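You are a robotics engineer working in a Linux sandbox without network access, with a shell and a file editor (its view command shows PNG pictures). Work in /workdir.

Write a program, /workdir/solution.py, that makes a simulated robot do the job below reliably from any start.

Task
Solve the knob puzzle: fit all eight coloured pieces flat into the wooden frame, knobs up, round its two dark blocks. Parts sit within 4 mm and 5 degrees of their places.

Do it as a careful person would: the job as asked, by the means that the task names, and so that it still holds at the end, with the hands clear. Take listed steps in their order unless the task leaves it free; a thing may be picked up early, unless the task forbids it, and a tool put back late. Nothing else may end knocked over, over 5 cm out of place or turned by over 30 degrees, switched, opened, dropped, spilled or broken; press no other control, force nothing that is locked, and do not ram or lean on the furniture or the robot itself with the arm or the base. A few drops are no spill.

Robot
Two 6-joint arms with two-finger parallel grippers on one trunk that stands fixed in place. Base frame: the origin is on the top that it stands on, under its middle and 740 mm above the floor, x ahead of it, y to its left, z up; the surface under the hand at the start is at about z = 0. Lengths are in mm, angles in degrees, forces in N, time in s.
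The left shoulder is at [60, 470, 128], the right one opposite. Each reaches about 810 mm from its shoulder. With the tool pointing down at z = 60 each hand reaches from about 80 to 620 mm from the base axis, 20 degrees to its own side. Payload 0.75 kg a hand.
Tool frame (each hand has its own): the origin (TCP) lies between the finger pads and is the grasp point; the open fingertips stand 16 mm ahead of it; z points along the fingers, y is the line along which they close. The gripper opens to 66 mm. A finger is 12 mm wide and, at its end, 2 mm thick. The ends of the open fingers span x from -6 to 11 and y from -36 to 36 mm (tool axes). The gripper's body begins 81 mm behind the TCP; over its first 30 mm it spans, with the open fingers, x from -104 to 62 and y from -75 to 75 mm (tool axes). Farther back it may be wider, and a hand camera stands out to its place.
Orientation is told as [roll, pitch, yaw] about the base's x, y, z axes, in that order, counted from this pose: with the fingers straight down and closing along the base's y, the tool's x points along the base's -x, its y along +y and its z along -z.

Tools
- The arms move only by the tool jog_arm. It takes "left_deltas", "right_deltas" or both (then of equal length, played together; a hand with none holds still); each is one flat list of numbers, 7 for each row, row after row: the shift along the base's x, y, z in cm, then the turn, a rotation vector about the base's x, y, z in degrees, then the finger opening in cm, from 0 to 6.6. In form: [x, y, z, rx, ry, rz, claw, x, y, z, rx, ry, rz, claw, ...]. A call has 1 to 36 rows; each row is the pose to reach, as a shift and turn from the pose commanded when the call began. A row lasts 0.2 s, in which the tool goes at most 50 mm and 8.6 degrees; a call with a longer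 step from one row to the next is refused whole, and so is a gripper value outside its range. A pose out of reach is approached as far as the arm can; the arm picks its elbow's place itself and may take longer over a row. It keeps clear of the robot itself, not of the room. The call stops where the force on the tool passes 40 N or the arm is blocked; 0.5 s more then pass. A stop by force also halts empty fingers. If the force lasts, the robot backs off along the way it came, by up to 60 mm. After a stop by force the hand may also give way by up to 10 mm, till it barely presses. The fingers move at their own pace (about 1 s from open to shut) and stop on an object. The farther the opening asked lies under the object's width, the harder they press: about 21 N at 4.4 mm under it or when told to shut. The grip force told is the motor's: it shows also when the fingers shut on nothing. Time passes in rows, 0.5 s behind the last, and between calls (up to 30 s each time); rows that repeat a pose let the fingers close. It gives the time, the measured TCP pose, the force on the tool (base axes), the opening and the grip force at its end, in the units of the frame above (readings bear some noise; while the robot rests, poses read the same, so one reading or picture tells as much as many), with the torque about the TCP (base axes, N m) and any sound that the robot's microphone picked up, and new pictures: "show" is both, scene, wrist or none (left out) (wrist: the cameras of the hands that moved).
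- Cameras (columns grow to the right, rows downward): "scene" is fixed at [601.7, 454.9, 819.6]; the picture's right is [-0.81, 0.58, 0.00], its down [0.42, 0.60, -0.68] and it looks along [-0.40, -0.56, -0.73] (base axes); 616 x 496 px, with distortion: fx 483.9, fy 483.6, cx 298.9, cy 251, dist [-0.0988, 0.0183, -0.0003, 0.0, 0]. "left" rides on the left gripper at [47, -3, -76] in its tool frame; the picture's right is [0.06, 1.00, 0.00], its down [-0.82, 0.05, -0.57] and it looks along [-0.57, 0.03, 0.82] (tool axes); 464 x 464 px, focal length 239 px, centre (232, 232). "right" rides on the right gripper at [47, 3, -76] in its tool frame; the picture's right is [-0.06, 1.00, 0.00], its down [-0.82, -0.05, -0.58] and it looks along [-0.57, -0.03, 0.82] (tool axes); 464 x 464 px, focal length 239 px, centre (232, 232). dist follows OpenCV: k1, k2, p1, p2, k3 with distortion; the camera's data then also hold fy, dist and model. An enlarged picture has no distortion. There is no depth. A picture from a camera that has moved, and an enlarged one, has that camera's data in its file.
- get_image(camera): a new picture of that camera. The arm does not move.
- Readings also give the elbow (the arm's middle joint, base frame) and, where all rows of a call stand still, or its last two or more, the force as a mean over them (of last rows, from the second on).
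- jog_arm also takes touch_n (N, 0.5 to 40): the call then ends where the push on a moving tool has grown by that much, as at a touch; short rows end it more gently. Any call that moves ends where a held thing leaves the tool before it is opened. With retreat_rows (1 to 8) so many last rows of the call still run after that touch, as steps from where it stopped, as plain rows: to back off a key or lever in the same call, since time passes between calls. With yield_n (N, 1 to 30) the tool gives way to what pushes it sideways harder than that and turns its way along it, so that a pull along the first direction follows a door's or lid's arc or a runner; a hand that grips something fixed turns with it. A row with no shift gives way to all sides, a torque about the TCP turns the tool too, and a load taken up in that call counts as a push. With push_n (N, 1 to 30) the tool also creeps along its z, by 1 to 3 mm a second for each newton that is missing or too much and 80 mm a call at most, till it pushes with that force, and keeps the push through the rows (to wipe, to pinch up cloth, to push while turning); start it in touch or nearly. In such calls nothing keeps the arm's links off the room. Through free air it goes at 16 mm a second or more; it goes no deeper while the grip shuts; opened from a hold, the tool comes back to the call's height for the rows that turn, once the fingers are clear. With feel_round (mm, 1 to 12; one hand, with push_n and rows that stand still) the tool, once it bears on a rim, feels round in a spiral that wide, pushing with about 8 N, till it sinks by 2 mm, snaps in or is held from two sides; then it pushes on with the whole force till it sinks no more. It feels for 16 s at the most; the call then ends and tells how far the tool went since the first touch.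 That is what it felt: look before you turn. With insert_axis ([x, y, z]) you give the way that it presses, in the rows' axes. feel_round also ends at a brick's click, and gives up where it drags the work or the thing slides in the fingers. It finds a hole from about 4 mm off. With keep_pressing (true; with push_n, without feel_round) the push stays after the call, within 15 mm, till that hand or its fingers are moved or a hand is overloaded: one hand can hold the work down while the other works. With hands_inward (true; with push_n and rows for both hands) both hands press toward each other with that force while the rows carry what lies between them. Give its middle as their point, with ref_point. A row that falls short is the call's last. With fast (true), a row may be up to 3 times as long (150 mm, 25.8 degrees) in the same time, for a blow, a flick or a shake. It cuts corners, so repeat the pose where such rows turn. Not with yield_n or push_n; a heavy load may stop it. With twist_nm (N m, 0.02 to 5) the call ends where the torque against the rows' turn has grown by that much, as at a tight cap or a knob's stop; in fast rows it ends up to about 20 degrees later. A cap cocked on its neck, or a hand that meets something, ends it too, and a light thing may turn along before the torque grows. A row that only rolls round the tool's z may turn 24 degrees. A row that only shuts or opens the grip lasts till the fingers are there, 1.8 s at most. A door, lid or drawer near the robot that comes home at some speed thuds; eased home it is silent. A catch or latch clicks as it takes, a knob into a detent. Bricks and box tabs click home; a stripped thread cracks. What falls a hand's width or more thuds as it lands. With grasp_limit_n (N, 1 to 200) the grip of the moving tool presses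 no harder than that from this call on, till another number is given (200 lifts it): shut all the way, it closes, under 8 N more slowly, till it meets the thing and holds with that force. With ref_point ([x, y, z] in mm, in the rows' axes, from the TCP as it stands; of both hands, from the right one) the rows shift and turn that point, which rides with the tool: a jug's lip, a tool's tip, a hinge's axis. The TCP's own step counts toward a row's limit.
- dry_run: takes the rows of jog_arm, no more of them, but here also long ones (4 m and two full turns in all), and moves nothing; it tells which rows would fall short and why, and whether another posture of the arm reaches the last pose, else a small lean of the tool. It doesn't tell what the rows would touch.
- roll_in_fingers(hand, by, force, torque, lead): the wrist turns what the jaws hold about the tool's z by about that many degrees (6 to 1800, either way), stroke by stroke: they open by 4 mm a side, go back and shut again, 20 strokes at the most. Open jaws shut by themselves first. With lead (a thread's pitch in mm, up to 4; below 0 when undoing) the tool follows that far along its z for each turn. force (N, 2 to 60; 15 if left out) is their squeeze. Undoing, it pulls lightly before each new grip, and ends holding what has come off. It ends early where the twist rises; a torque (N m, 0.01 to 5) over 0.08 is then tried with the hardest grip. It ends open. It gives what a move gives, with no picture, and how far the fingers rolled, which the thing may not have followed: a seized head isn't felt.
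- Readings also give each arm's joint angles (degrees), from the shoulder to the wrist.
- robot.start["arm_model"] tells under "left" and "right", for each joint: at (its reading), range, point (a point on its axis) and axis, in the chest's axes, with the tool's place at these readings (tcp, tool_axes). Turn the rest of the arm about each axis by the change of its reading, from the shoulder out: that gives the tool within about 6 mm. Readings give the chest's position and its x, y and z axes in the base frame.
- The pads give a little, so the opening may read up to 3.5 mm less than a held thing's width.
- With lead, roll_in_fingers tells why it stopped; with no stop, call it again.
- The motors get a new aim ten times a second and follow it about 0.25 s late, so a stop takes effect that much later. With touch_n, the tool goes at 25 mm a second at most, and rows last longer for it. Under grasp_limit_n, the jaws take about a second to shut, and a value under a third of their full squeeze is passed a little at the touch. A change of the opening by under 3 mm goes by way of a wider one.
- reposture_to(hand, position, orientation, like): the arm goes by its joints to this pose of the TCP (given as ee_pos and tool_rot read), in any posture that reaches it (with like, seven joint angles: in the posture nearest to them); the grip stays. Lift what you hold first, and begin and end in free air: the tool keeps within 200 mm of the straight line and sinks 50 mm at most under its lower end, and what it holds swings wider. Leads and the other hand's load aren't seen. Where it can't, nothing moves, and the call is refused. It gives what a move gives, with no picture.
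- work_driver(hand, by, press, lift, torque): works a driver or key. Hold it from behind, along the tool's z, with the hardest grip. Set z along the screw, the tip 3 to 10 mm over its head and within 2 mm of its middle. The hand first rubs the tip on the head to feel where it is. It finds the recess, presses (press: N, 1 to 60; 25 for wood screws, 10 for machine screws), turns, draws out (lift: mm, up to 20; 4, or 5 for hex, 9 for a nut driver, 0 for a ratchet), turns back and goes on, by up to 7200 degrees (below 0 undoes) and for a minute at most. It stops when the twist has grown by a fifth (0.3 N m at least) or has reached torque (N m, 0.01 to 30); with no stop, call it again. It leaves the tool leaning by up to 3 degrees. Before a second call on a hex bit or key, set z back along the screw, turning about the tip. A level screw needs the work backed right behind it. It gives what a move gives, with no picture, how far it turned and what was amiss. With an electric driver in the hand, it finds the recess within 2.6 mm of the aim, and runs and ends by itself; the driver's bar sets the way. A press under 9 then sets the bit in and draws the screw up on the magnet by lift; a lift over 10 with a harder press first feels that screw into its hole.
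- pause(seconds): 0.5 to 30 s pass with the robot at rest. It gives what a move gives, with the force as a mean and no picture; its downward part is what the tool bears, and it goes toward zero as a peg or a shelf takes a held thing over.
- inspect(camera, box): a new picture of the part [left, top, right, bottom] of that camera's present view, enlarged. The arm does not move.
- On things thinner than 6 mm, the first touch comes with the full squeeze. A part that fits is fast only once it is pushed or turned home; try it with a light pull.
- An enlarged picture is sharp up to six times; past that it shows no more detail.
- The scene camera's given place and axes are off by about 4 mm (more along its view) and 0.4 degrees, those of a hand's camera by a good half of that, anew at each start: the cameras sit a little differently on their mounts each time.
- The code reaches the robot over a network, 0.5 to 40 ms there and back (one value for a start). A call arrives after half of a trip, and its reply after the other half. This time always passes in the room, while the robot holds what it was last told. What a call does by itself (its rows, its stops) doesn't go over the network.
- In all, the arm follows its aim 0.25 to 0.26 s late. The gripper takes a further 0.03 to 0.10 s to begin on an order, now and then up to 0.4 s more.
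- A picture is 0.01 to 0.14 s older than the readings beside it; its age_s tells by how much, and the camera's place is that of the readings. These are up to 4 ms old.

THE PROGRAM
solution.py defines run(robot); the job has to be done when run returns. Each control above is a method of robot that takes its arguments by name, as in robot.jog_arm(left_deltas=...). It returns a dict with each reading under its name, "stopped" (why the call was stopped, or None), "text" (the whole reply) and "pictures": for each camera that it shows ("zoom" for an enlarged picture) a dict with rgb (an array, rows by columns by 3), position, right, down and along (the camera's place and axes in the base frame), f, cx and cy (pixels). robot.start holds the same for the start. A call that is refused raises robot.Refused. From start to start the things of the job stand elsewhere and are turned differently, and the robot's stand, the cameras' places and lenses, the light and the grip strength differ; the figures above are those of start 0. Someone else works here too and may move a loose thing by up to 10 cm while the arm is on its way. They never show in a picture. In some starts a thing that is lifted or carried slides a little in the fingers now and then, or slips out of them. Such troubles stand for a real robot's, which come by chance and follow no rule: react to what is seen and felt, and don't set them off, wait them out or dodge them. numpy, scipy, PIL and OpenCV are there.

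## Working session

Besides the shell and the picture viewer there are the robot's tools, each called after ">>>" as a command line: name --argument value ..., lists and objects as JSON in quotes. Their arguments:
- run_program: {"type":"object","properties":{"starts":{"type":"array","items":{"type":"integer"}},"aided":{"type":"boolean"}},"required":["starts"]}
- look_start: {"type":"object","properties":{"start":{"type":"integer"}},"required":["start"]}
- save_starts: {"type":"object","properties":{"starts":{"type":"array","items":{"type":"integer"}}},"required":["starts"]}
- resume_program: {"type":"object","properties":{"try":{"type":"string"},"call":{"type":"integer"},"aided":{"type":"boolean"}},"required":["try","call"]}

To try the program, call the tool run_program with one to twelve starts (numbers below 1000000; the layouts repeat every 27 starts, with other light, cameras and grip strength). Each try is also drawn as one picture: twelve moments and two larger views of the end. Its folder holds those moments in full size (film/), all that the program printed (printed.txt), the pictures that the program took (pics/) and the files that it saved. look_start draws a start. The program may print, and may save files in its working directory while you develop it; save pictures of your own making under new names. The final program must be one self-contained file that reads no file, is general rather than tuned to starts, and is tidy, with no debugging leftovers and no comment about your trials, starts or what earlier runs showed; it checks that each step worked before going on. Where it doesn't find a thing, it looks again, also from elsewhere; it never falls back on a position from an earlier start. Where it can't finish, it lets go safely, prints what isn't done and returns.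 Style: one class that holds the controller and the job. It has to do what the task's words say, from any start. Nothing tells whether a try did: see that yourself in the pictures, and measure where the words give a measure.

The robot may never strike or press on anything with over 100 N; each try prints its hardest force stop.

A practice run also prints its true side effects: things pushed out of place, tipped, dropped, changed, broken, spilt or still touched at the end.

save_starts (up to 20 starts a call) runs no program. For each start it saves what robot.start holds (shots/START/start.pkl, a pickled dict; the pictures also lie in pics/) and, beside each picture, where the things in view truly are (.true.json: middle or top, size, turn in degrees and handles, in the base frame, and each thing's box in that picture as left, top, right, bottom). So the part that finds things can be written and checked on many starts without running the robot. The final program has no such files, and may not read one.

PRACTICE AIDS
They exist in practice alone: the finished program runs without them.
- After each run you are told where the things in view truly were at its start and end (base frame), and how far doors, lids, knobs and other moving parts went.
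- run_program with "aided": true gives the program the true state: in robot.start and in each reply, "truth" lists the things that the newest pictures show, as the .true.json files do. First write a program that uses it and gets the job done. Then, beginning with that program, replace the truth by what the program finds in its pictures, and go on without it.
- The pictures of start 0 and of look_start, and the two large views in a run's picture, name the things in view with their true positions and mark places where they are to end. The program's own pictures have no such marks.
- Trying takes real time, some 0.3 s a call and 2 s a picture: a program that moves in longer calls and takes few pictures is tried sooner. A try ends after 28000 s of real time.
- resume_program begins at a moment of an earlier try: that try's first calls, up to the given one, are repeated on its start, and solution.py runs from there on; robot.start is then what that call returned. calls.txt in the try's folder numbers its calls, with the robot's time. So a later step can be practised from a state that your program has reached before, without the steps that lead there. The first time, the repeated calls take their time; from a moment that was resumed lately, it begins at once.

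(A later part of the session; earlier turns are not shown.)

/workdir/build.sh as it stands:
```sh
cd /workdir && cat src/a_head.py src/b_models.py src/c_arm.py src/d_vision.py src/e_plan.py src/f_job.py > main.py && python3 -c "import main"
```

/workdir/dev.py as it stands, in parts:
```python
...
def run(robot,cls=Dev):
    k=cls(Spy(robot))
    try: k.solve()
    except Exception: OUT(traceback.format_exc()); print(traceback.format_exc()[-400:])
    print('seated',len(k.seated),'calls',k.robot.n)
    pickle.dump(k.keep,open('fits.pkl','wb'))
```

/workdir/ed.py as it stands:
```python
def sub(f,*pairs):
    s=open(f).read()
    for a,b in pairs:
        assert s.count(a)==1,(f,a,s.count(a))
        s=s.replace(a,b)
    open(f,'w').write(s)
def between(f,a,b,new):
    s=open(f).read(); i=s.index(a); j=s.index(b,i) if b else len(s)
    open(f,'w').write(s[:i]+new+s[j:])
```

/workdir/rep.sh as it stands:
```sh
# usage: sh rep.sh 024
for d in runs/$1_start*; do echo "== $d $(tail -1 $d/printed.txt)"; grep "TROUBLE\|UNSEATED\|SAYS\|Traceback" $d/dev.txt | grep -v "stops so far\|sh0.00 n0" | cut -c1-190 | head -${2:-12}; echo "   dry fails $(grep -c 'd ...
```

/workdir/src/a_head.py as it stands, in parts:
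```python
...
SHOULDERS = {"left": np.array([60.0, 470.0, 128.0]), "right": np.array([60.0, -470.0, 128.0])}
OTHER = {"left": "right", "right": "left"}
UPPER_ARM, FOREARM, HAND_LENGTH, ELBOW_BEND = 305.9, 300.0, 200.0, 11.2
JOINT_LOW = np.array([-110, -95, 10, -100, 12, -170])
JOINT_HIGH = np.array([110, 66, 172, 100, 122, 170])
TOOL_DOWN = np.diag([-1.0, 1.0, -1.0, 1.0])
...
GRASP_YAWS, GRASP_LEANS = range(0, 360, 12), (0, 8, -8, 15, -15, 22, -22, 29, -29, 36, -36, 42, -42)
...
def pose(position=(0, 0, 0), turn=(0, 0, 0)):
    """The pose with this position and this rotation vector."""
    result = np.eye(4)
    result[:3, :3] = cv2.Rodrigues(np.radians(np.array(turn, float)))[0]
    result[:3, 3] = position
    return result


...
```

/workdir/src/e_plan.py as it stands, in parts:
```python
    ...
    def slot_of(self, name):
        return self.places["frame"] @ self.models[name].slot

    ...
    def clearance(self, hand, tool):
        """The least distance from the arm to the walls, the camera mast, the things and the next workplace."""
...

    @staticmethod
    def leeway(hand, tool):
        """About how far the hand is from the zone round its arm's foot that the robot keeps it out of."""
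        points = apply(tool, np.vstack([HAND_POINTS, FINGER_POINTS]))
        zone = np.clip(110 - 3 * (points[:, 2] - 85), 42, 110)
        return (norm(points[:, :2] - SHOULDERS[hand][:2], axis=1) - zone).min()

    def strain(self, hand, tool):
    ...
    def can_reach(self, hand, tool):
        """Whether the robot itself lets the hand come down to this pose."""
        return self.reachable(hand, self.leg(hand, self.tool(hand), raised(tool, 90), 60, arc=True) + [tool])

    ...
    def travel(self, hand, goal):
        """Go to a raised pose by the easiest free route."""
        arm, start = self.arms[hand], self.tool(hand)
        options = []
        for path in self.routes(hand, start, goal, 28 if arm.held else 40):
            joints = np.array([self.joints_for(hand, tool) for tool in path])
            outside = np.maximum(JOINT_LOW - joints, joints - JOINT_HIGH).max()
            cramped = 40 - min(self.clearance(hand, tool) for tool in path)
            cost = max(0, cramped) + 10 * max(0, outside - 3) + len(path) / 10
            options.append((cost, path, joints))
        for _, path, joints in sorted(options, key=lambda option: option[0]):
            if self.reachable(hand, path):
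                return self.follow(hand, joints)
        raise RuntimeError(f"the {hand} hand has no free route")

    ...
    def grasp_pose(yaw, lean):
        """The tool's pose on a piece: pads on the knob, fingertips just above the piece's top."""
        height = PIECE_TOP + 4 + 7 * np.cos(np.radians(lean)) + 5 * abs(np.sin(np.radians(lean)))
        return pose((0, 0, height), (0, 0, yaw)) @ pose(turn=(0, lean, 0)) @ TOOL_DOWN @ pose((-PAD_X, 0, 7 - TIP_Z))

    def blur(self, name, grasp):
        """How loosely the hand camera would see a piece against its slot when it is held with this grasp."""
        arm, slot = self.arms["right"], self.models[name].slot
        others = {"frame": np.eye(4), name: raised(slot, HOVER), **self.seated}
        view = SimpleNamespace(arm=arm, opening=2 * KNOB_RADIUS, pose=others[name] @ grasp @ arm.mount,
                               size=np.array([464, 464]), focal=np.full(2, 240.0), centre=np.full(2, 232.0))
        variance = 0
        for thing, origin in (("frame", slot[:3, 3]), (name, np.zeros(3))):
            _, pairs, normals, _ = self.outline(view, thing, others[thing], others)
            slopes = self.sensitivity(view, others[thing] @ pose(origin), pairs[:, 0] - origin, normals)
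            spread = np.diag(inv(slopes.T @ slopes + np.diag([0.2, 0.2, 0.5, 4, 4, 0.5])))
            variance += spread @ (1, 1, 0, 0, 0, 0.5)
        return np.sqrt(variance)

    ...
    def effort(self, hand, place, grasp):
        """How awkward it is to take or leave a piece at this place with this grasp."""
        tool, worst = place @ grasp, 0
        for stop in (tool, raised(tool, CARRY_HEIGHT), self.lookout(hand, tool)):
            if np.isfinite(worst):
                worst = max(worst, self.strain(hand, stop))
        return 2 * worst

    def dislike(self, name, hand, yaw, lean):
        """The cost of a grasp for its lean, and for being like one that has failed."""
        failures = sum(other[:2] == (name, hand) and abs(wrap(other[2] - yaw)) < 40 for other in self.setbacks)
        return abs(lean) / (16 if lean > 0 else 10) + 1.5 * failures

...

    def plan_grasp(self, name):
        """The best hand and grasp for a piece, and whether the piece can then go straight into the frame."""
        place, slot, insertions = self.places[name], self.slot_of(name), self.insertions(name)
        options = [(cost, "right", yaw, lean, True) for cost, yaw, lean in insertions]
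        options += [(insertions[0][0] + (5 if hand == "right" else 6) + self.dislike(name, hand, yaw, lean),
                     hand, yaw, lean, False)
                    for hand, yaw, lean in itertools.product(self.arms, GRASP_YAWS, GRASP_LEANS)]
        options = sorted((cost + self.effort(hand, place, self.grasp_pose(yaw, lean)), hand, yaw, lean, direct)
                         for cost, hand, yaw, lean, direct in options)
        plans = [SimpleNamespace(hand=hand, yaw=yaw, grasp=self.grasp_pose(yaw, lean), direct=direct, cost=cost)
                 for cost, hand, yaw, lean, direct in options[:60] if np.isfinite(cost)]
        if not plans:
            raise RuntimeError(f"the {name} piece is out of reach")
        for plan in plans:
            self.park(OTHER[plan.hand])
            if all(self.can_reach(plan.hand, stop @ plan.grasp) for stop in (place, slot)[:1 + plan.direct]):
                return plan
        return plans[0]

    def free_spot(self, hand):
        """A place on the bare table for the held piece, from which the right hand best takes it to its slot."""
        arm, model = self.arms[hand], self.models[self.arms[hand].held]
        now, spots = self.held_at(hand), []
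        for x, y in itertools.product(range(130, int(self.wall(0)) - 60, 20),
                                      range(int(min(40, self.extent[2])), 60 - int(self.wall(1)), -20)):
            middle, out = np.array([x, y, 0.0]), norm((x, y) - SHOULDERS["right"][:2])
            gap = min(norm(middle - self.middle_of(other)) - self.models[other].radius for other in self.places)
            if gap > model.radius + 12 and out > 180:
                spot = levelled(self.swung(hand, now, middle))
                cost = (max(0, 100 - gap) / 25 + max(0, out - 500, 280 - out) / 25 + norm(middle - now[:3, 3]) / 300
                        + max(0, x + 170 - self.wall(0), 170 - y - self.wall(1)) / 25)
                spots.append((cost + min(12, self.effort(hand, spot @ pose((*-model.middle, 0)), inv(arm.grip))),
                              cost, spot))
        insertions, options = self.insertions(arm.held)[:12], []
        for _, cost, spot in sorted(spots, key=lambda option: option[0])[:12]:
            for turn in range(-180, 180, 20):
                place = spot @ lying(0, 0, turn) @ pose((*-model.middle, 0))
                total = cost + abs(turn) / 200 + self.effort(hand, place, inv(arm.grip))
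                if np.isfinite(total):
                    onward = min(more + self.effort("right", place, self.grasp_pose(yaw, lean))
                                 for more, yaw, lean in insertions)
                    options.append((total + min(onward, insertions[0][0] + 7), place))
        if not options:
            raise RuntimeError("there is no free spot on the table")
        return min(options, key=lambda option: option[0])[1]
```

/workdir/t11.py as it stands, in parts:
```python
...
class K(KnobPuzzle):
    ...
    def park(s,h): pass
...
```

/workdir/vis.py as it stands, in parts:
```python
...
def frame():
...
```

```bash
cd /workdir && python3 - <<'EOF'
from ed import *
sub('src/a_head.py',("12, -170])","12, -173])"),("122, 170])","122, 173])"))
between('src/e_plan.py','    def plan_grasp','    def free_spot','''    def plan_grasp(self, name):
        """The best hand and grasp for a piece, and whether the piece can then go straight into the frame."""
        place, insertions = self.places[name], self.insertions(name)
        options = [(cost, "right", yaw, lean, True) for cost, yaw, lean in insertions]
        options += [(insertions[0][0] + (5 if hand == "right" else 6) + self.dislike(name, hand, yaw, lean),
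                     hand, yaw, lean, False)
                    for hand, yaw, lean in itertools.product(self.arms, GRASP_YAWS, GRASP_LEANS)]
        plans = []
        for cost, hand, yaw, lean, direct in options:
            grasp = self.inset(hand, place) @ self.grasp_pose(yaw, lean)
            cost += self.effort(hand, place, grasp)
            if np.isfinite(cost):
                plans.append(SimpleNamespace(hand=hand, yaw=yaw, grasp=grasp, direct=direct, cost=cost))
        if not plans:
            raise RuntimeError(f"the {name} piece is out of reach")
        plans.sort(key=lambda plan: plan.cost)
        for plan in plans[:80]:
            self.park(OTHER[plan.hand])
            stops = [place, self.slot_of(name)] if plan.direct else [place]
            if all(self.can_reach(plan.hand, stop @ plan.grasp) for stop in stops):
                return plan
        return plans[0]

''')
sub('src/e_plan.py',
('''    def blur(self, name, grasp):''','''    @staticmethod
    def inset(hand, place):
        """The shift of a grasp that takes a knob right beside the arm's foot with the pads' inner edge."""
        outward = (place[:3, 3] - SHOULDERS[hand]) * (1, 1, 0)
        return pose(np.clip(145 - norm(outward), 0, 5.5) * outward / norm(outward) @ place[:3, :3])

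    def blur(self, name, grasp):'''),
("cramped = 40 - min(self.clearance(hand, tool) for tool in path)",
 "cramped = 40 - min(min(self.clearance(hand, tool), self.leeway(hand, tool) + 15) for tool in path)"))
sub('dev.py',("    pickle.dump(k.keep,open('fits.pkl','wb'))","    if os.path.exists('/workdir/KEEP'): pickle.dump(k.keep,open('fits.pkl','wb'))"))
EOF
sh build.sh && python3 t11.py 14; touch KEEP
```

```text
14 626 684 red:r0/1 pink:r0/1 yellow:r15/3 blue:r0/1 orange:r0/1 purple:r0/11(lw-20 y158) white:r0/1 green:r0/1 42s
```

>>> run_program --starts '[41,23,17,18,0,6]' --aided true

```text
start 41: the program ran to its end; ended at 964 s after 776 calls; force stops 0; side effects: none; picture: runs/026_start41/film.png
truly, at the start (base frame, mm): wooden puzzle frame middle [403.0, -288.0, 9.0], turned -36.0 degrees; red puzzle piece middle [359.0, -35.0, 16.0], turned -88.0 degrees; blue puzzle piece middle [80.0, -279.0, 16.0], turned 88.0 degrees; yellow puzzle piece middle [328.0, -610.0, 16.0], turned 10.0 degrees; green puzzle piece middle [179.0, -137.0, 16.0], turned -110.0 degrees; orange puzzle piece middle [236.0, -523.0, 16.0], turned 157.0 degrees; pink puzzle piece middle [136.0, 16.0, 16.0], turned -161.0 degrees; purple puzzle piece middle [144.0, -581.0, 16.0], turned -3.0 degrees; white puzzle piece middle [235.0, 6.0, 16.0], turned -39.0 degrees; brown capacitor middle [261.0, 111.0, 29.0], turned -90.0 degrees; green terminal block middle [313.0, 113.0, 20.0], turned -90.0 degrees; yellow fuse middle [261.0, 147.0, 19.0], turned -90.0 degrees; green terminal block middle [313.0, 155.0, 20.0], turned -90.0 degrees; pink parts holder middle [285.0, 155.0, 8.0], turned -90.0 degrees; blue fuse middle [261.0, 175.0, 19.0], turned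 -90.0 degrees; green terminal block middle [313.0, 197.0, 20.0], turned -90.0 degrees
truly, at the end (base frame, mm): wooden puzzle frame middle [403.0, -288.0, 9.0], turned -36.0 degrees; red puzzle piece middle [412.0, -344.0, 26.0], turned -36.0 degrees; blue puzzle piece middle [423.0, -277.0, 26.0], turned -36.0 degrees; yellow puzzle piece middle [462.0, -293.0, 26.0], turned -36.0 degrees; green puzzle piece middle [356.0, -302.0, 26.0], turned -35.0 degrees; orange puzzle piece middle [405.0, -251.0, 26.0], turned -36.0 degrees; pink puzzle piece middle [430.0, -319.0, 26.0], turned -35.0 degrees; purple puzzle piece middle [374.0, -242.0, 26.0], turned -36.0 degrees; white puzzle piece middle [382.0, -284.0, 26.0], turned -36.0 degrees; red fuse middle [261.0, 203.0, 19.0], turned -90.0 degrees; green terminal block middle [313.0, 197.0, 20.0], turned -90.0 degrees; purple stepper driver middle [315.0, 549.0, 12.0], turned -180.0 degrees; black relay middle [235.0, 580.0, 18.0], turned -96.0 degrees; blue fuse middle [261.0, 175.0, 19.0], turned -90.0 degrees; control board leaflet middle [514.0, 390.0, 133.0], turned -90.0 degrees; yellow fuse middle [261.0, 147.0, 19.0], turned -90.0 degrees
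Looking again, since the purple piece is not seen in the fingers.
Looking again, since the purple piece is not seen in the fingers.
Looking again, since the green piece was lost from sight.
All eight pieces are seated.
seated 8 calls 776

start 23: the program ran to its end; ended at 1368 s after 1093 calls; force stops 0; side effects: none; picture: runs/026_start23/film.png
truly, at the start (base frame, mm): wooden puzzle frame middle [285.0, -198.0, 9.0], turned 171.0 degrees; red puzzle piece middle [405.0, 86.0, 16.0], turned -72.0 degrees; blue puzzle piece middle [121.0, -254.0, 16.0], turned -159.0 degrees; yellow puzzle piece middle [287.0, -371.0, 16.0], turned -5.0 degrees; green puzzle piece middle [165.0, -61.0, 16.0], turned -165.0 degrees; orange puzzle piece middle [224.0, -468.0, 16.0], turned 45.0 degrees; pink puzzle piece middle [169.0, 95.0, 16.0], turned -96.0 degrees; purple puzzle piece middle [417.0, -394.0, 16.0], turned 124.0 degrees; white puzzle piece middle [464.0, -131.0, 16.0], turned -104.0 degrees; control board leaflet middle [514.0, 490.0, 133.0], turned -90.0 degrees; green terminal block middle [313.0, 297.0, 20.0], turned -90.0 degrees; purple stepper driver middle [315.0, 649.0, 12.0], turned -180.0 degrees; red fuse middle [261.0, 303.0, 19.0], turned -90.0 degrees; green terminal block middle [313.0, 255.0, 20.0], turned -90.0 degrees; blue fuse middle [261.0, 275.0, 19.0], turned -90.0 degrees; pink parts holder middle [285.0, 255.0, 8.0], turned -90.0 degrees
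truly, at the end (base frame, mm): wooden puzzle frame middle [274.0, -192.0, 9.0], turned 165.0 degrees; red puzzle piece middle [245.0, -142.0, 26.0], turned 165.0 degrees; blue puzzle piece middle [259.0, -208.0, 26.0], turned 165.0 degrees; yellow puzzle piece middle [218.0, -207.0, 26.0], turned 165.0 degrees; green puzzle piece middle [313.0, -161.0, 26.0], turned 165.0 degrees; orange puzzle piece middle [285.0, -226.0, 26.0], turned 165.0 degrees; pink puzzle piece middle [238.0, -172.0, 26.0], turned 165.0 degrees; purple puzzle piece middle [316.0, -225.0, 26.0], turned 165.0 degrees; white puzzle piece middle [295.0, -188.0, 26.0], turned 165.0 degrees; red fuse middle [261.0, 303.0, 19.0], turned -90.0 degrees; blue fuse middle [261.0, 275.0, 19.0], turned -90.0 degrees; green terminal block middle [313.0, 297.0, 20.0], turned -90.0 degrees; green terminal block middle [313.0, 255.0, 20.0], turned -90.0 degrees; pink parts holder middle [285.0, 255.0, 8.0], turned -90.0 degrees; brown capacitor middle [261.0, 211.0, 29.0], turned -90.0 degrees; green terminal block middle [313.0, 213.0, 20.0], turned -90.0 degrees
Looking again, since the blue piece's knob is not between the fingers.
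Looking again, since the green piece's knob is not between the fingers.
Looking again, since the red piece was lost from sight.
Looking again, since the green piece's knob is not between the fingers.
All eight pieces are seated.
seated 8 calls 1093

start 17: the program ran to its end; ended at 764 s after 554 calls; force stops 0; side effects: none; picture: runs/026_start17/film.png
truly, at the start (base frame, mm): wooden puzzle frame middle [267.0, -180.0, 9.0], turned 8.0 degrees; red puzzle piece middle [442.0, -210.0, 16.0], turned 47.0 degrees; blue puzzle piece middle [473.0, -339.0, 16.0], turned 130.0 degrees; yellow puzzle piece middle [261.0, -15.0, 16.0], turned -71.0 degrees; green puzzle piece middle [142.0, -17.0, 16.0], turned 63.0 degrees; orange puzzle piece middle [193.0, -409.0, 16.0], turned 1.0 degrees; pink puzzle piece middle [539.0, 75.0, 16.0], turned -126.0 degrees; purple puzzle piece middle [362.0, -509.0, 16.0], turned 18.0 degrees; white puzzle piece middle [361.0, 30.0, 16.0], turned 128.0 degrees; brown capacitor middle [361.0, 211.0, 29.0], turned -90.0 degrees; green terminal block middle [413.0, 213.0, 20.0], turned -90.0 degrees; yellow fuse middle [361.0, 247.0, 19.0], turned -90.0 degrees; pink parts holder middle [385.0, 255.0, 8.0], turned -90.0 degrees; blue fuse middle [361.0, 275.0, 19.0], turned -90.0 degrees; green terminal block middle [413.0, 255.0, 20.0], turned -90.0 degrees; red fuse middle [361.0, 303.0, 19.0], turned -90.0 degrees
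truly, at the end (base frame, mm): wooden puzzle frame middle [267.0, -179.0, 9.0], turned 9.0 degrees; red puzzle piece middle [313.0, -212.0, 26.0], turned 9.0 degrees; blue puzzle piece middle [274.0, -157.0, 26.0], turned 9.0 degrees; yellow puzzle piece middle [312.0, -142.0, 26.0], turned 9.0 degrees; green puzzle piece middle [243.0, -223.0, 26.0], turned 9.0 degrees; orange puzzle piece middle [243.0, -152.0, 26.0], turned 9.0 degrees; pink puzzle piece middle [309.0, -182.0, 26.0], turned 9.0 degrees; purple puzzle piece middle [215.0, -166.0, 26.0], turned 8.0 degrees; white puzzle piece middle [249.0, -191.0, 26.0], turned 8.0 degrees; red fuse middle [361.0, 303.0, 19.0], turned -90.0 degrees; blue fuse middle [361.0, 275.0, 19.0], turned -90.0 degrees; yellow fuse middle [361.0, 247.0, 19.0], turned -90.0 degrees; green terminal block middle [413.0, 297.0, 20.0], turned -90.0 degrees; brown capacitor middle [361.0, 211.0, 29.0], turned -90.0 degrees; pink parts holder middle [385.0, 255.0, 8.0], turned -90.0 degrees; green terminal block middle [413.0, 255.0, 20.0], turned -90.0 degrees
All eight pieces are seated.
seated 8 calls 554

start 18: the program ran to its end; ended at 713 s after 545 calls; force stops 0; side effects: none; picture: runs/026_start18/film.png
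truly, at the start (base frame, mm): wooden puzzle frame middle [367.0, -206.0, 9.0], turned -164.0 degrees; red puzzle piece middle [148.0, 98.0, 16.0], turned -71.0 degrees; blue puzzle piece middle [400.0, -402.0, 16.0], turned -26.0 degrees; yellow puzzle piece middle [149.0, -244.0, 16.0], turned 83.0 degrees; green puzzle piece middle [224.0, -107.0, 16.0], turned -84.0 degrees; orange puzzle piece middle [260.0, -489.0, 16.0], turned -41.0 degrees; pink puzzle piece middle [143.0, -98.0, 16.0], turned -31.0 degrees; purple puzzle piece middle [221.0, -360.0, 16.0], turned -59.0 degrees; white puzzle piece middle [333.0, 33.0, 16.0], turned -163.0 degrees; control board leaflet middle [514.0, 490.0, 133.0], turned -90.0 degrees; green terminal block middle [313.0, 297.0, 20.0], turned -90.0 degrees; purple stepper driver middle [315.0, 649.0, 12.0], turned -180.0 degrees; red fuse middle [261.0, 303.0, 19.0], turned -90.0 degrees; green terminal block middle [313.0, 255.0, 20.0], turned -90.0 degrees; blue fuse middle [261.0, 275.0, 19.0], turned -90.0 degrees; pink parts holder middle [285.0, 255.0, 8.0], turned -90.0 degrees
truly, at the end (base frame, mm): wooden puzzle frame middle [368.0, -206.0, 9.0], turned -164.0 degrees; red puzzle piece middle [318.0, -178.0, 26.0], turned -164.0 degrees; blue puzzle piece middle [364.0, -228.0, 26.0], turned -164.0 degrees; yellow puzzle piece middle [328.0, -248.0, 26.0], turned -164.0 degrees; green puzzle piece middle [386.0, -158.0, 26.0], turned -164.0 degrees; orange puzzle piece middle [395.0, -229.0, 26.0], turned -164.0 degrees; pink puzzle piece middle [326.0, -206.0, 26.0], turned -164.0 degrees; purple puzzle piece middle [422.0, -211.0, 26.0], turned -164.0 degrees; white puzzle piece middle [385.0, -190.0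, 26.0], turned -163.0 degrees; red fuse middle [261.0, 303.0, 19.0], turned -90.0 degrees; blue fuse middle [261.0, 275.0, 19.0], turned -90.0 degrees; green terminal block middle [313.0, 297.0, 20.0], turned -90.0 degrees; yellow fuse middle [261.0, 247.0, 19.0], turned -90.0 degrees; green terminal block middle [313.0, 255.0, 20.0], turned -90.0 degrees; pink parts holder middle [285.0, 255.0, 8.0], turned -90.0 degrees; brown capacitor middle [261.0, 211.0, 29.0], turned -90.0 degrees
All eight pieces are seated.
seated 8 calls 545

start 0: the program ran to its end; ended at 698 s after 528 calls; force stops 0; side effects: none; picture: runs/026_start0/film.png
truly, at the start (base frame, mm): wooden puzzle frame middle [273.0, -183.0, 9.0], turned 104.0 degrees; red puzzle piece middle [471.0, 20.0, 16.0], turned -92.0 degrees; blue puzzle piece middle [495.0, -422.0, 16.0], turned -67.0 degrees; yellow puzzle piece middle [368.0, -401.0, 16.0], turned -13.0 degrees; green puzzle piece middle [232.0, 118.0, 16.0], turned -21.0 degrees; pink puzzle piece middle [556.0, -97.0, 16.0], turned 57.0 degrees; purple puzzle piece middle [530.0, -284.0, 16.0], turned 131.0 degrees; white puzzle piece middle [248.0, -2.0, 16.0], turned 16.0 degrees; brown capacitor middle [361.0, 211.0, 29.0], turned -90.0 degrees; green terminal block middle [413.0, 213.0, 20.0], turned -90.0 degrees; yellow fuse middle [361.0, 247.0, 19.0], turned -90.0 degrees; pink parts holder middle [385.0, 255.0, 8.0], turned -90.0 degrees; green terminal block middle [413.0, 255.0, 20.0], turned -90.0 degrees; blue fuse middle [361.0, 275.0, 19.0], turned -90.0 degrees; red fuse middle [361.0, 303.0, 19.0], turned -90.0 degrees; green terminal block middle [413.0, 297.0, 20.0], turned -90.0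 degrees
truly, at the end (base frame, mm): wooden puzzle frame middle [273.0, -183.0, 9.0], turned 104.0 degrees; red puzzle piece middle [303.0, -133.0, 26.0], turned 104.0 degrees; blue puzzle piece middle [251.0, -178.0, 26.0], turned 103.0 degrees; yellow puzzle piece middle [232.0, -141.0, 26.0], turned 104.0 degrees; green puzzle piece middle [320.0, -201.0, 26.0], turned 104.0 degrees; orange puzzle piece middle [249.0, -209.0, 26.0], turned 104.0 degrees; pink puzzle piece middle [274.0, -141.0, 26.0], turned 104.0 degrees; purple puzzle piece middle [266.0, -236.0, 26.0], turned 104.0 degrees; white puzzle piece middle [288.0, -199.0, 26.0], turned 104.0 degrees; red fuse middle [361.0, 303.0, 19.0], turned -90.0 degrees; blue fuse middle [361.0, 275.0, 19.0], turned -90.0 degrees; yellow fuse middle [361.0, 247.0, 19.0], turned -90.0 degrees; green terminal block middle [413.0, 297.0, 20.0], turned -90.0 degrees; brown capacitor middle [361.0, 211.0, 29.0], turned -90.0 degrees; pink parts holder middle [385.0, 255.0, 8.0], turned -90.0 degrees; green terminal block middle [413.0, 255.0, 20.0], turned -90.0 degrees
All eight pieces are seated.
seated 8 calls 528

start 6: the program ran to its end; ended at 901 s after 701 calls; force stops 0; side effects: none; picture: runs/026_start6/film.png
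truly, at the start (base frame, mm): wooden puzzle frame middle [365.0, -190.0, 9.0], turned -90.0 degrees; red puzzle piece middle [584.0, 56.0, 16.0], turned -84.0 degrees; blue puzzle piece middle [431.0, -508.0, 16.0], turned -157.0 degrees; yellow puzzle piece middle [266.0, -514.0, 16.0], turned 8.0 degrees; green puzzle piece middle [350.0, 7.0, 16.0], turned 25.0 degrees; orange puzzle piece middle [551.0, -190.0, 16.0], turned -77.0 degrees; pink puzzle piece middle [153.0, 76.0, 16.0], turned -118.0 degrees; purple puzzle piece middle [382.0, -371.0, 16.0], turned -73.0 degrees; white puzzle piece middle [578.0, -95.0, 16.0], turned 99.0 degrees; brown capacitor middle [361.0, 211.0, 29.0], turned -90.0 degrees; green terminal block middle [413.0, 213.0, 20.0], turned -90.0 degrees; yellow fuse middle [361.0, 247.0, 19.0], turned -90.0 degrees; pink parts holder middle [385.0, 255.0, 8.0], turned -90.0 degrees; green terminal block middle [413.0, 255.0, 20.0], turned -90.0 degrees; blue fuse middle [361.0, 275.0, 19.0], turned -90.0 degrees; red fuse middle [361.0, 303.0, 19.0], turned -90.0 degrees
truly, at the end (base frame, mm): wooden puzzle frame middle [365.0, -190.0, 9.0], turned -90.0 degrees; red puzzle piece middle [325.0, -230.0, 26.0], turned -90.0 degrees; blue puzzle piece middle [386.0, -200.0, 26.0], turned -90.0 degrees; yellow puzzle piece middle [396.0, -240.0, 26.0], turned -90.0 degrees; green puzzle piece middle [325.0, -159.0, 26.0], turned -90.0 degrees; orange puzzle piece middle [396.0, -170.0, 26.0], turned -90.0 degrees; pink puzzle piece middle [355.0, -230.0, 26.0], turned -90.0 degrees; purple puzzle piece middle [386.0, -140.0, 26.0], turned -90.0 degrees; white puzzle piece middle [356.0, -170.0, 26.0], turned -90.0 degrees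; red fuse middle [361.0, 303.0, 19.0], turned -90.0 degrees; blue fuse middle [361.0, 275.0, 19.0], turned -90.0 degrees; yellow fuse middle [361.0, 247.0, 19.0], turned -90.0 degrees; green terminal block middle [413.0, 297.0, 20.0], turned -90.0 degrees; brown capacitor middle [361.0, 211.0, 29.0], turned -90.0 degrees; pink parts holder middle [385.0, 255.0, 8.0], turned -90.0 degrees; green terminal block middle [413.0, 255.0, 20.0], turned -90.0 degrees
Looking again, since the purple piece was lost from sight.
All eight pieces are seated.
seated 8 calls 701
```

```bash
cd /workdir && sh rep.sh 026
```

```text
== runs/026_start0 seated 8 calls 528
   dry fails 0, lowers 9, spots 0
== runs/026_start17 seated 8 calls 554
   dry fails 0, lowers 9, spots 1
== runs/026_start18 seated 8 calls 545
   dry fails 0, lowers 8, spots 0
== runs/026_start23 seated 8 calls 1093
 200     UNSEATED blue [-0.4 -3.7 0.0 y-0.2 t0.0] sh0.89 n144 sc118 aside3.8 free [-0.6 -4.3 -0.3 y-0.5 t2.0] up0.7 1.14 TRUE[ 285.4 -203.7  171. ] z10 t0
 218 TROUBLE RuntimeError("the blue piece's knob is not between the fingers")
 262     UNSEATED yellow [0.9 0.3 0.0 y-0.1 t0.0] sh0.43 n62 sc26 aside0.9 free [0.9 -2.2 0.1 y-0.2 t0.7] up0.5 1.23 TRUE[ 229.7 -198.6  165. ] z10 t0
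 262     UNSEATED blue [0.6 -0.6 0.0 y-0.5 t0.0] sh0.06 n10 sc1 aside1.2 free [1.0 -4.5 0.7 y0.0 t1.1] up1.6 2.45 TRUE[ 286. -202.  143.] z10 t0
 361     UNSEATED blue [-1.1 0.4 0.0 y0.5 t0.0] sh0.09 n15 sc1 aside1.5 free [-1.4 0.3 -0.3 y0.7 t0.4] up-0.2 1.28 TRUE[ 286.9 -202.5  145. ] z10 t0
 566     UNSEATED purple [-0.5 -2.2 -0.0 y0.3 t0.0] sh0.62 n95 sc59 aside2.3 free [-1.2 -3.2 -2.2 y-0.3 t2.2] up-1.5 2.41 TRUE[ 325.1 -233.2  165. ] z10 t0
 720 TROUBLE RuntimeError("the green piece's knob is not between the fingers")
 792 TROUBLE RuntimeError('the red piece was lost from sight')
 930 TROUBLE RuntimeError("the green piece's knob is not between the fingers")
   dry fails 0, lowers 12, spots 0
== runs/026_start41 seated 8 calls 776
 440 TROUBLE RuntimeError('the purple piece is not seen in the fingers')
 451 TROUBLE in recover RuntimeError('the purple piece is not seen in the fingers')
 625 TROUBLE RuntimeError('the green piece was lost from sight')
   dry fails 7, lowers 10, spots 1
== runs/026_start6 seated 8 calls 701
 253 TROUBLE RuntimeError('the purple piece was lost from sight')
 436     UNSEATED orange [-2.1 -0.8 0.0 y-2.2 t0.0] sh0.99 n184 sc166 aside3.7 free [-2.3 -0.8 -0.2 y-2.3 t1.8] up0.5 0.93 TRUE[ 415.  -167.7  -92. ] z10 t0
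   dry fails 0, lowers 11, spots 1
```

```bash
cd /workdir && cp main.py v3.py; cat > seg.sh <<'EOF'
# usage: sh seg.sh 026_start23 from to
grep -v "stops so far\|fit frame_view\|   seat \|locate right frame\|dry:" runs/$1/dev.txt | awk -v a=$2 -v b=$3 '$1>=a && $1<=b' | cut -c1-${4:-175}
EOF
sh seg.sh 026_start23 150 265; echo ......; sh seg.sh 026_start23 690 795
```

```text
 152     settle 1.2 9 [-0.9 -2.1 -3.1 -0.6  0.2  0.2]
 155     check_grip blue [123.0 -234.7 -8.8 y-161.0 t0.8] sh0.98 n63 sc55 near 1.04 t2.7 TRUE[ 126.8 -240.1 -159. ] z0 t0
 161     check_grip blue [276.1 -201.7 43.9 y171.0 t0.5] sh1.00 n64 sc58 near 1.02 t2.7 TRUE[ 277.3 -207.5  172. ] z50 t2
 161     fit sight [285.3 -191.9 -7.2 y169.7 t0.8] sh0.99 n227 sc215 [0.08, 0.17, 0.22]
 165     check_grip blue [282.8 -202.3 43.1 y170.1 t1.1] sh1.00 n64 sc59 near 1.01 t2.7 TRUE[ 283.4 -207.7  171. ] z50 t1
 165     fit sight [284.8 -192.5 -7.1 y169.7 t0.0] sh0.99 n195 sc186 [0.13, 0.13, 0.19]
 170     check_grip blue [283.3 -202.0 23.2 y169.5 t0.6] sh0.98 n63 sc58 near 1.02 t4.5 TRUE[ 283.4 -207.7  171. ] z30 t0
 170     fit sight [285.4 -192.7 -6.9 y169.5 t0.1] sh1.00 n179 sc172 [0.14, 0.12, 0.16]
 170   SIGHT [0.3 -0.5 20.2 y-0.0 t0.7] aside 0.6 up 20.4 TRUE[ 283.4 -207.7  171. ] z30 t0
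 175     settle 0.5 4 [-0.   0.6 -0.3  0.2  0.1  0.1]
 181   LOWER blue (-0.4 -0.6 11.7 F-0) (0.5 0.4 7.5 F-1) (0.6 0.4 5.1 F-1) (0.6 0.3 2.5 F-0) (0.4 0.0 0.9 F-0) (-0.7 -1.6 -0.5 F2)
 183     check_grip blue [284.6 -200.9 2.6 y169.0 t0.7] sh1.00 n64 sc62 near 1.01 t1.4 TRUE[ 285.4 -205.7  171. ] z10 t1
 183     fit sight [284.7 -192.7 -7.5 y169.4 t0.1] sh0.93 n151 sc131 [0.19, 0.11, 0.13]
 183   SIGHT [-1.4 -1.9 0.2 y-0.4 t0.8] aside 2.5 up 0.7 TRUE[ 285.4 -205.7  171. ] z10 t1
 200     UNSEATED blue [-0.4 -3.7 0.0 y-0.2 t0.0] sh0.89 n144 sc118 aside3.8 free [-0.6 -4.3 -0.3 y-0.5 t2.0] up0.7 1.14 TRUE[ 285.4 -203.7  171. ] z10 t0
 200   locate right blue [283.6 -203.6 3.3 y171.1 t0.1] sh0.98 n83 sc75 TRUE[ 285.4 -203.7  171. ] z10 t0
 200 OVERVIEW [284.4 -198.4 -7.7 y171.0 t0.0] [-3.1  1.6  0. ] -2.3 [ 47.    2.8 -76. ] {0: 644, 1: 594} seated 1 bias [-0.04, -0.04, 0.19, 0.09, 0.1, 0.03] drag [0.1 0.1 0.7 
 202 PLAN blue right 240 lean 0 True 0.7 cpu3
 207   locate right blue [282.0 -198.9 1.0 y169.7 t0.1] sh1.00 n76 sc75 TRUE[ 285.4 -203.7  171. ] z10 t0
 211     pick blue [282.1 -199.2 2.3 y169.6 t0.1] sh1.00 n82 sc78 near 0.99 t1.5 TRUE[ 285.4 -203.7  171. ] z10 t0
 214     pick blue [282.4 -199.2 2.5 y169.5 t0.1] sh1.00 n68 sc65 near 1.14 t1.4 TRUE[ 285.4 -203.7  171. ] z10 t0
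 218 TROUBLE RuntimeError("the blue piece's knob is not between the fingers")
 227   locate scene frame None TRUE[ 273. -193.  165.] z0 t0
 228   locate scene frame None TRUE[ 273. -193.  165.] z0 t0
 229   locate scene red [397.0 78.3 -0.3 y-71.9 t0.0] sh0.90 n73 sc56 TRUE[395.5  82.9 -72. ] z0 t0
 230   locate scene pink None TRUE[169.  95. -96.] z0 t0
 231   locate scene pink None TRUE[169.  95. -96.] z0 t0
 232   locate scene pink None TRUE[169.  95. -96.] z0 t0
 233   locate scene blue [298.6 -202.6 -0.1 y143.1 t0.1] sh0.66 n48 sc30 TRUE[ 286. -202.  143.] z10 t0
 234   locate scene orange None TRUE[ 209.9 -453.9   45. ] z0 t0
 235   locate scene orange None TRUE[ 209.9 -453.9   45. ] z0 t0
 236   locate scene orange None TRUE[ 209.9 -453.9   45. ] z0 t0
 237   locate scene purple [412.5 -409.1 -0.1 y124.0 t0.2] sh1.00 n77 sc72 TRUE[ 414.3 -407.9  124. ] z0 t0
 238   locate scene white [476.5 -114.1 -5.9 y-106.2 t1.3] sh0.89 n50 sc39 TRUE[ 468.8 -111.6 -104. ] z0 t0
 239   locate scene green [155.0 -56.9 0.0 y-165.1 t0.2] sh0.93 n82 sc72 TRUE[ 152.8  -53.9 -165. ] z0 t0
 246   locate scene frame None TRUE[ 273. -193.  165.] z0 t0
 247   locate scene frame None TRUE[ 273. -193.  165.] z0 t0
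 262     UNSEATED pink [0.0 0.0 0.0 y-0.0 t0.0] sh0.00 n0 sc0 aside0.0 free [0.0 0.0 0.0 y-0.0 t0.0] up0.0 0.00 TRUE[169.  95. -96.] z0 t0
 262     UNSEATED yellow [0.9 0.3 0.0 y-0.1 t0.0] sh0.43 n62 sc26 aside0.9 free [0.9 -2.2 0.1 y-0.2 t0.7] up0.5 1.23 TRUE[ 229.7 -198.6  165. ] z10 t0
 262     UNSEATED blue [0.6 -0.6 0.0 y-0.5 t0.0] sh0.06 n10 sc1 aside1.2 free [1.0 -4.5 0.7 y0.0 t1.1] up1.6 2.45 TRUE[ 286. -202.  143.] z10 t0
 262     UNSEATED orange [0.0 0.0 0.0 y-0.0 t0.0] sh0.00 n0 sc0 aside0.0 free [0.0 0.0 0.0 y-0.0 t0.0] up0.0 0.00 TRUE[ 209.9 -453.9   45. ] z0 t0
 262   locate right pink None TRUE[169.  95. -96.] z0 t0
 262   locate right yellow [222.1 -193.2 3.8 y163.9 t0.1] sh1.00 n73 sc71 TRUE[ 229.7 -198.6  165. ] z10 t0
 262   locate right blue [277.9 -196.6 1.9 y142.6 t0.1] sh1.00 n90 sc87 TRUE[ 286. -202.  143.] z10 t0
 262   locate right orange None TRUE[ 209.9 -453.9   45. ] z0 t0
 262   locate right pink None TRUE[169.  95. -96.] z0 t0
 262   locate right orange None TRUE[ 209.9 -453.9   45. ] z0 t0
 262 OVERVIEW [265.5 -186.5 -8.9 y164.0 t0.0] [-2.3  0.9  0. ] -2.3 [ 47.    2.8 -76. ] {0: 644, 1: 594} seated 0 bias [-0.03, 0.12, -0.06, -0.01, -0.03, -0.01] drag [ 0.  -0.
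......
 701 OVERVIEW [267.5 -185.6 -8.5 y164.1 t0.0] [-2.4  0.6  0. ] -2.3 [ 47.    2.8 -76. ] {0: 644, 1: 594} seated 5 bias [-0.04, 0.07, 0.02, 0.02, -0.07, -0.09] drag [ 0.1 -0.  
 703 PLAN green right 24 lean 0 True 0.7 cpu6
 709   locate right green [147.7 -55.6 -10.2 y-165.8 t0.1] sh1.00 n92 sc85 TRUE[ 152.8  -53.9 -165. ] z0 t0
 713     pick green [148.5 -56.8 -8.4 y-166.3 t0.1] sh0.91 n82 sc68 near 1.22 t0.7 TRUE[ 152.8  -53.9 -165. ] z0 t0
 716     pick green [149.1 -57.5 -10.6 y-166.7 t0.1] sh0.98 n87 sc78 near 0.91 t1.8 TRUE[ 152.8  -53.9 -165. ] z0 t0
 720 TROUBLE RuntimeError("the green piece's knob is not between the fingers")
 730   locate scene frame [276.4 -194.3 -1.9 y164.6 t0.4] sh0.80 n546 sc396 TRUE[ 274. -192.  165.] z0 t0
 731   locate scene red [396.9 78.3 -0.3 y-71.8 t0.1] sh0.90 n73 sc56 TRUE[395.5  82.9 -72. ] z0 t0
 732   locate scene pink None TRUE[169.  95. -96.] z0 t0
 733   locate scene pink None TRUE[169.  95. -96.] z0 t0
 734   locate scene pink None TRUE[169.  95. -96.] z0 t0
 735   locate scene green [155.8 -58.7 -0.3 y-141.2 t0.2] sh1.00 n81 sc72 TRUE[ 152.9  -55.5 -141. ] z0 t0
 748     UNSEATED pink [0.0 0.0 0.0 y0.0 t0.0] sh0.00 n0 sc0 aside0.0 free [0.0 0.0 0.0 y0.0 t0.0] up0.0 0.00 TRUE[169.  95. -96.] z0 t0
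 748   locate right pink None TRUE[169.  95. -96.] z0 t0
 748   locate right pink None TRUE[169.  95. -96.] z0 t0
 748 OVERVIEW [268.8 -185.5 -8.5 y164.2 t0.0] [-2.4  0.7  0. ] -2.3 [ 47.    2.8 -76. ] {0: 644, 1: 594} seated 5 bias [-0.03, 0.13, -0.06, -0.0, -0.02, -0.06] drag [ 0.1 -0.1
 755   locate scene pink None TRUE[169.  95. -96.] z0 t0
 756   locate scene pink None TRUE[169.  95. -96.] z0 t0
 757   locate scene pink None TRUE[169.  95. -96.] z0 t0
 759   locate right pink None TRUE[169.  95. -96.] z0 t0
 761   locate right pink None TRUE[169.  95. -96.] z0 t0
 763   locate right pink None TRUE[169.  95. -96.] z0 t0
 773   locate scene pink None TRUE[169.  95. -96.] z0 t0
 774   locate scene pink None TRUE[169.  95. -96.] z0 t0
 775   locate scene pink None TRUE[169.  95. -96.] z0 t0
 777   locate left pink [160.9 89.1 0.6 y-98.3 t2.2] sh0.98 n94 sc87 TRUE[169.  95. -96.] z0 t0
 782 PLAN red right 288 lean 29 True 4.4 cpu5
 788   locate right red [398.2 79.4 -10.8 y-72.0 t2.8] sh0.99 n88 sc80 TRUE[395.5  82.9 -72. ] z0 t0
 792     pick red [398.2 79.4 -10.8 y-72.0 t0.0] sh0.00 n0 sc0 near 0.00 t0.0 TRUE[332.4  89.2 -74. ] z0 t0
 792 TROUBLE RuntimeError('the red piece was lost from sight')
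```

```bash
cd /workdir && sh seg.sh 026_start41 395 470; echo ....; sh seg.sh 026_start41 612 632; echo ....;  sh seg.sh 026_start6 240 262; sh seg.sh 026_start23 905 940
```

```text
 409 OVERVIEW [403.6 -286.6 1.6 y-37.5 t0.0] [-2.   0.9  0. ] 0.0 [ 47.2   2.3 -76.2] {0: 644, 1: 694} seated 5 bias [-0.05, 0.09, 0.05, 0.09, -0.05, -0.1] drag [ 0.1 -0.3  0.
 418 PLAN purple right 108 lean -15 True 13.6 cpu5
 423   locate right purple [136.6 -570.8 -4.7 y-5.3 t0.6] sh0.88 n73 sc58 TRUE[ 134.5 -570.5   -3. ] z0 t0
 427     pick purple [137.3 -572.9 0.4 y-5.7 t0.2] sh0.99 n81 sc76 near 1.01 t0.6 TRUE[ 134.5 -570.5   -3. ] z0 t0
 430     pick purple [137.1 -573.1 0.8 y-5.6 t0.8] sh0.97 n72 sc66 near 0.93 t2.1 TRUE[ 134.5 -570.5   -3. ] z0 t0
 434     check_grip purple [139.6 -572.6 0.9 y-6.6 t0.9] sh0.96 n54 sc51 near 1.00 t1.3 TRUE[ 137.7 -569.3   -4. ] z0 t0
 440     check_grip purple [363.3 -223.2 52.9 y-33.5 t15.6] sh0.31 n19 sc5 FREE 4.53 t15.6 TRUE[ 372.3 -228.1  -34. ] z39 t39
 440 TROUBLE RuntimeError('the purple piece is not seen in the fingers')
 445   locate scene frame [401.5 -285.0 -1.2 y-35.7 t0.7] sh0.67 n475 sc291 TRUE[ 403. -288.  -36.] z0 t0
 446   locate scene white [215.2 20.7 -1.0 y-38.3 t0.4] sh0.94 n81 sc67 TRUE[219.5  18.6 -39. ] z0 t0
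 447   locate scene green [162.1 -141.0 -0.2 y-110.2 t0.3] sh0.96 n79 sc69 TRUE[ 166.2 -143.  -110. ] z0 t0
 447 SPOT [337.3 -495.9 0.0 y19.3 t0.0] cpu8
 451     check_grip purple [340.4 -496.1 57.5 y18.8 t0.3] sh0.14 n8 sc1 near 3.49 t5.8 TRUE[ 335.9 -497.7   23. ] z41 t39
 451 TROUBLE in recover RuntimeError('the purple piece is not seen in the fingers')
 468   LOWER purple (-0.1 -0.8 -1.3 F-0) (1.8 -0.9 -2.8 F0) (0.4 0.2 -5.2 F-1) (0.7 -1.5 -8.6 F-1) (0.4 -1.1 -13.1 F0) (0.8 -0.8 -15.2 F-0) (-0.8 -0.2 -18.2 F-2) (-0.4 -0.6 -2
....
 614 OVERVIEW [404.4 -283.8 2.3 y-37.5 t0.0] [-1.4  0.5  0. ] 0.0 [ 47.2   2.3 -76.2] {0: 644, 1: 694} seated 6 bias [0.03, 0.17, -0.05, 0.08, -0.05, -0.04] drag [-0.  -0.2  0
 616 PLAN green right 336 lean 0 True 0.7 cpu7
 621   locate right green [161.3 -139.0 1.8 y-111.9 t0.2] sh0.95 n86 sc74 TRUE[ 166.2 -143.  -110. ] z0 t0
 625     pick green [161.3 -139.0 1.8 y-111.9 t0.0] sh0.00 n0 sc0 near 0.00 t0.0 TRUE[ 169.4 -204.4 -108. ] z0 t0
 625 TROUBLE RuntimeError('the green piece was lost from sight')
 632   locate scene frame [403.6 -284.9 -2.7 y-35.7 t0.6] sh0.81 n635 sc440 TRUE[ 403. -288.  -36.] z0 t0
....
 242 OVERVIEW [362.5 -187.2 0.0 y-89.4 t0.0] [-1.2  1.9 -0. ] 3.1 [ 49.   2. -74.] {0: 758, 1: 596} seated 3 bias [0.03, -0.03, -0.06, -0.06, 0.05, -0.11] drag [ 0.1 -0.1  0. 
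 244 PLAN purple right 108 lean 0 True 0.7 cpu4
 249   locate right purple [387.8 -356.6 -0.8 y-72.8 t1.8] sh1.00 n91 sc80 TRUE[ 388.6 -358.5  -73. ] z0 t0
 253     pick purple [387.8 -356.6 -0.8 y-72.8 t0.0] sh0.00 n0 sc0 near 0.00 t0.0 TRUE[ 333.7 -405.1  -78. ] z0 t0
 253 TROUBLE RuntimeError('the purple piece was lost from sight')
 259   locate scene frame [374.4 -190.0 1.4 y-89.8 t0.5] sh0.79 n446 sc319 TRUE[ 365. -190.  -90.] z0 t0
 260   locate scene red [584.3 56.6 0.4 y-84.0 t0.2] sh0.98 n91 sc84 TRUE[574.1  55.  -84. ] z0 t0
 261   locate scene orange [581.1 -186.2 -0.1 y-76.9 t0.2] sh0.88 n68 sc55 TRUE[ 570.5 -185.5  -77. ] z0 t0
 262   locate scene purple [344.5 -397.5 6.7 y-76.9 t2.2] sh0.91 n71 sc62 TRUE[ 333.7 -405.1  -78. ] z0 t0
 912 OVERVIEW [266.3 -189.0 -7.9 y164.1 t0.0] [-2.3  1.   0. ] -2.3 [ 47.    2.8 -76. ] {0: 644, 1: 594} seated 6 bias [-0.02, 0.08, 0.02, 0.0, -0.02, 0.02] drag [-0.  -0.   0
 914 PLAN green right 336 lean 0 True 0.7 cpu7
 919   locate right green [146.5 -57.6 -8.8 y-142.1 t0.1] sh0.87 n78 sc63 TRUE[ 152.9  -55.5 -141. ] z0 t0
 923     pick green [147.1 -58.7 -10.2 y-142.5 t0.3] sh0.99 n85 sc80 near 1.01 t0.7 TRUE[ 152.9  -55.5 -141. ] z0 t0
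 926     pick green [148.0 -58.9 -9.9 y-142.6 t0.3] sh1.00 n82 sc77 near 1.03 t1.4 TRUE[ 152.9  -55.5 -141. ] z0 t0
 930 TROUBLE RuntimeError("the green piece's knob is not between the fingers")
 940   locate scene frame [276.1 -194.4 -1.7 y164.6 t0.4] sh0.80 n585 sc423 TRUE[ 274. -192.  165.] z0 t0
```

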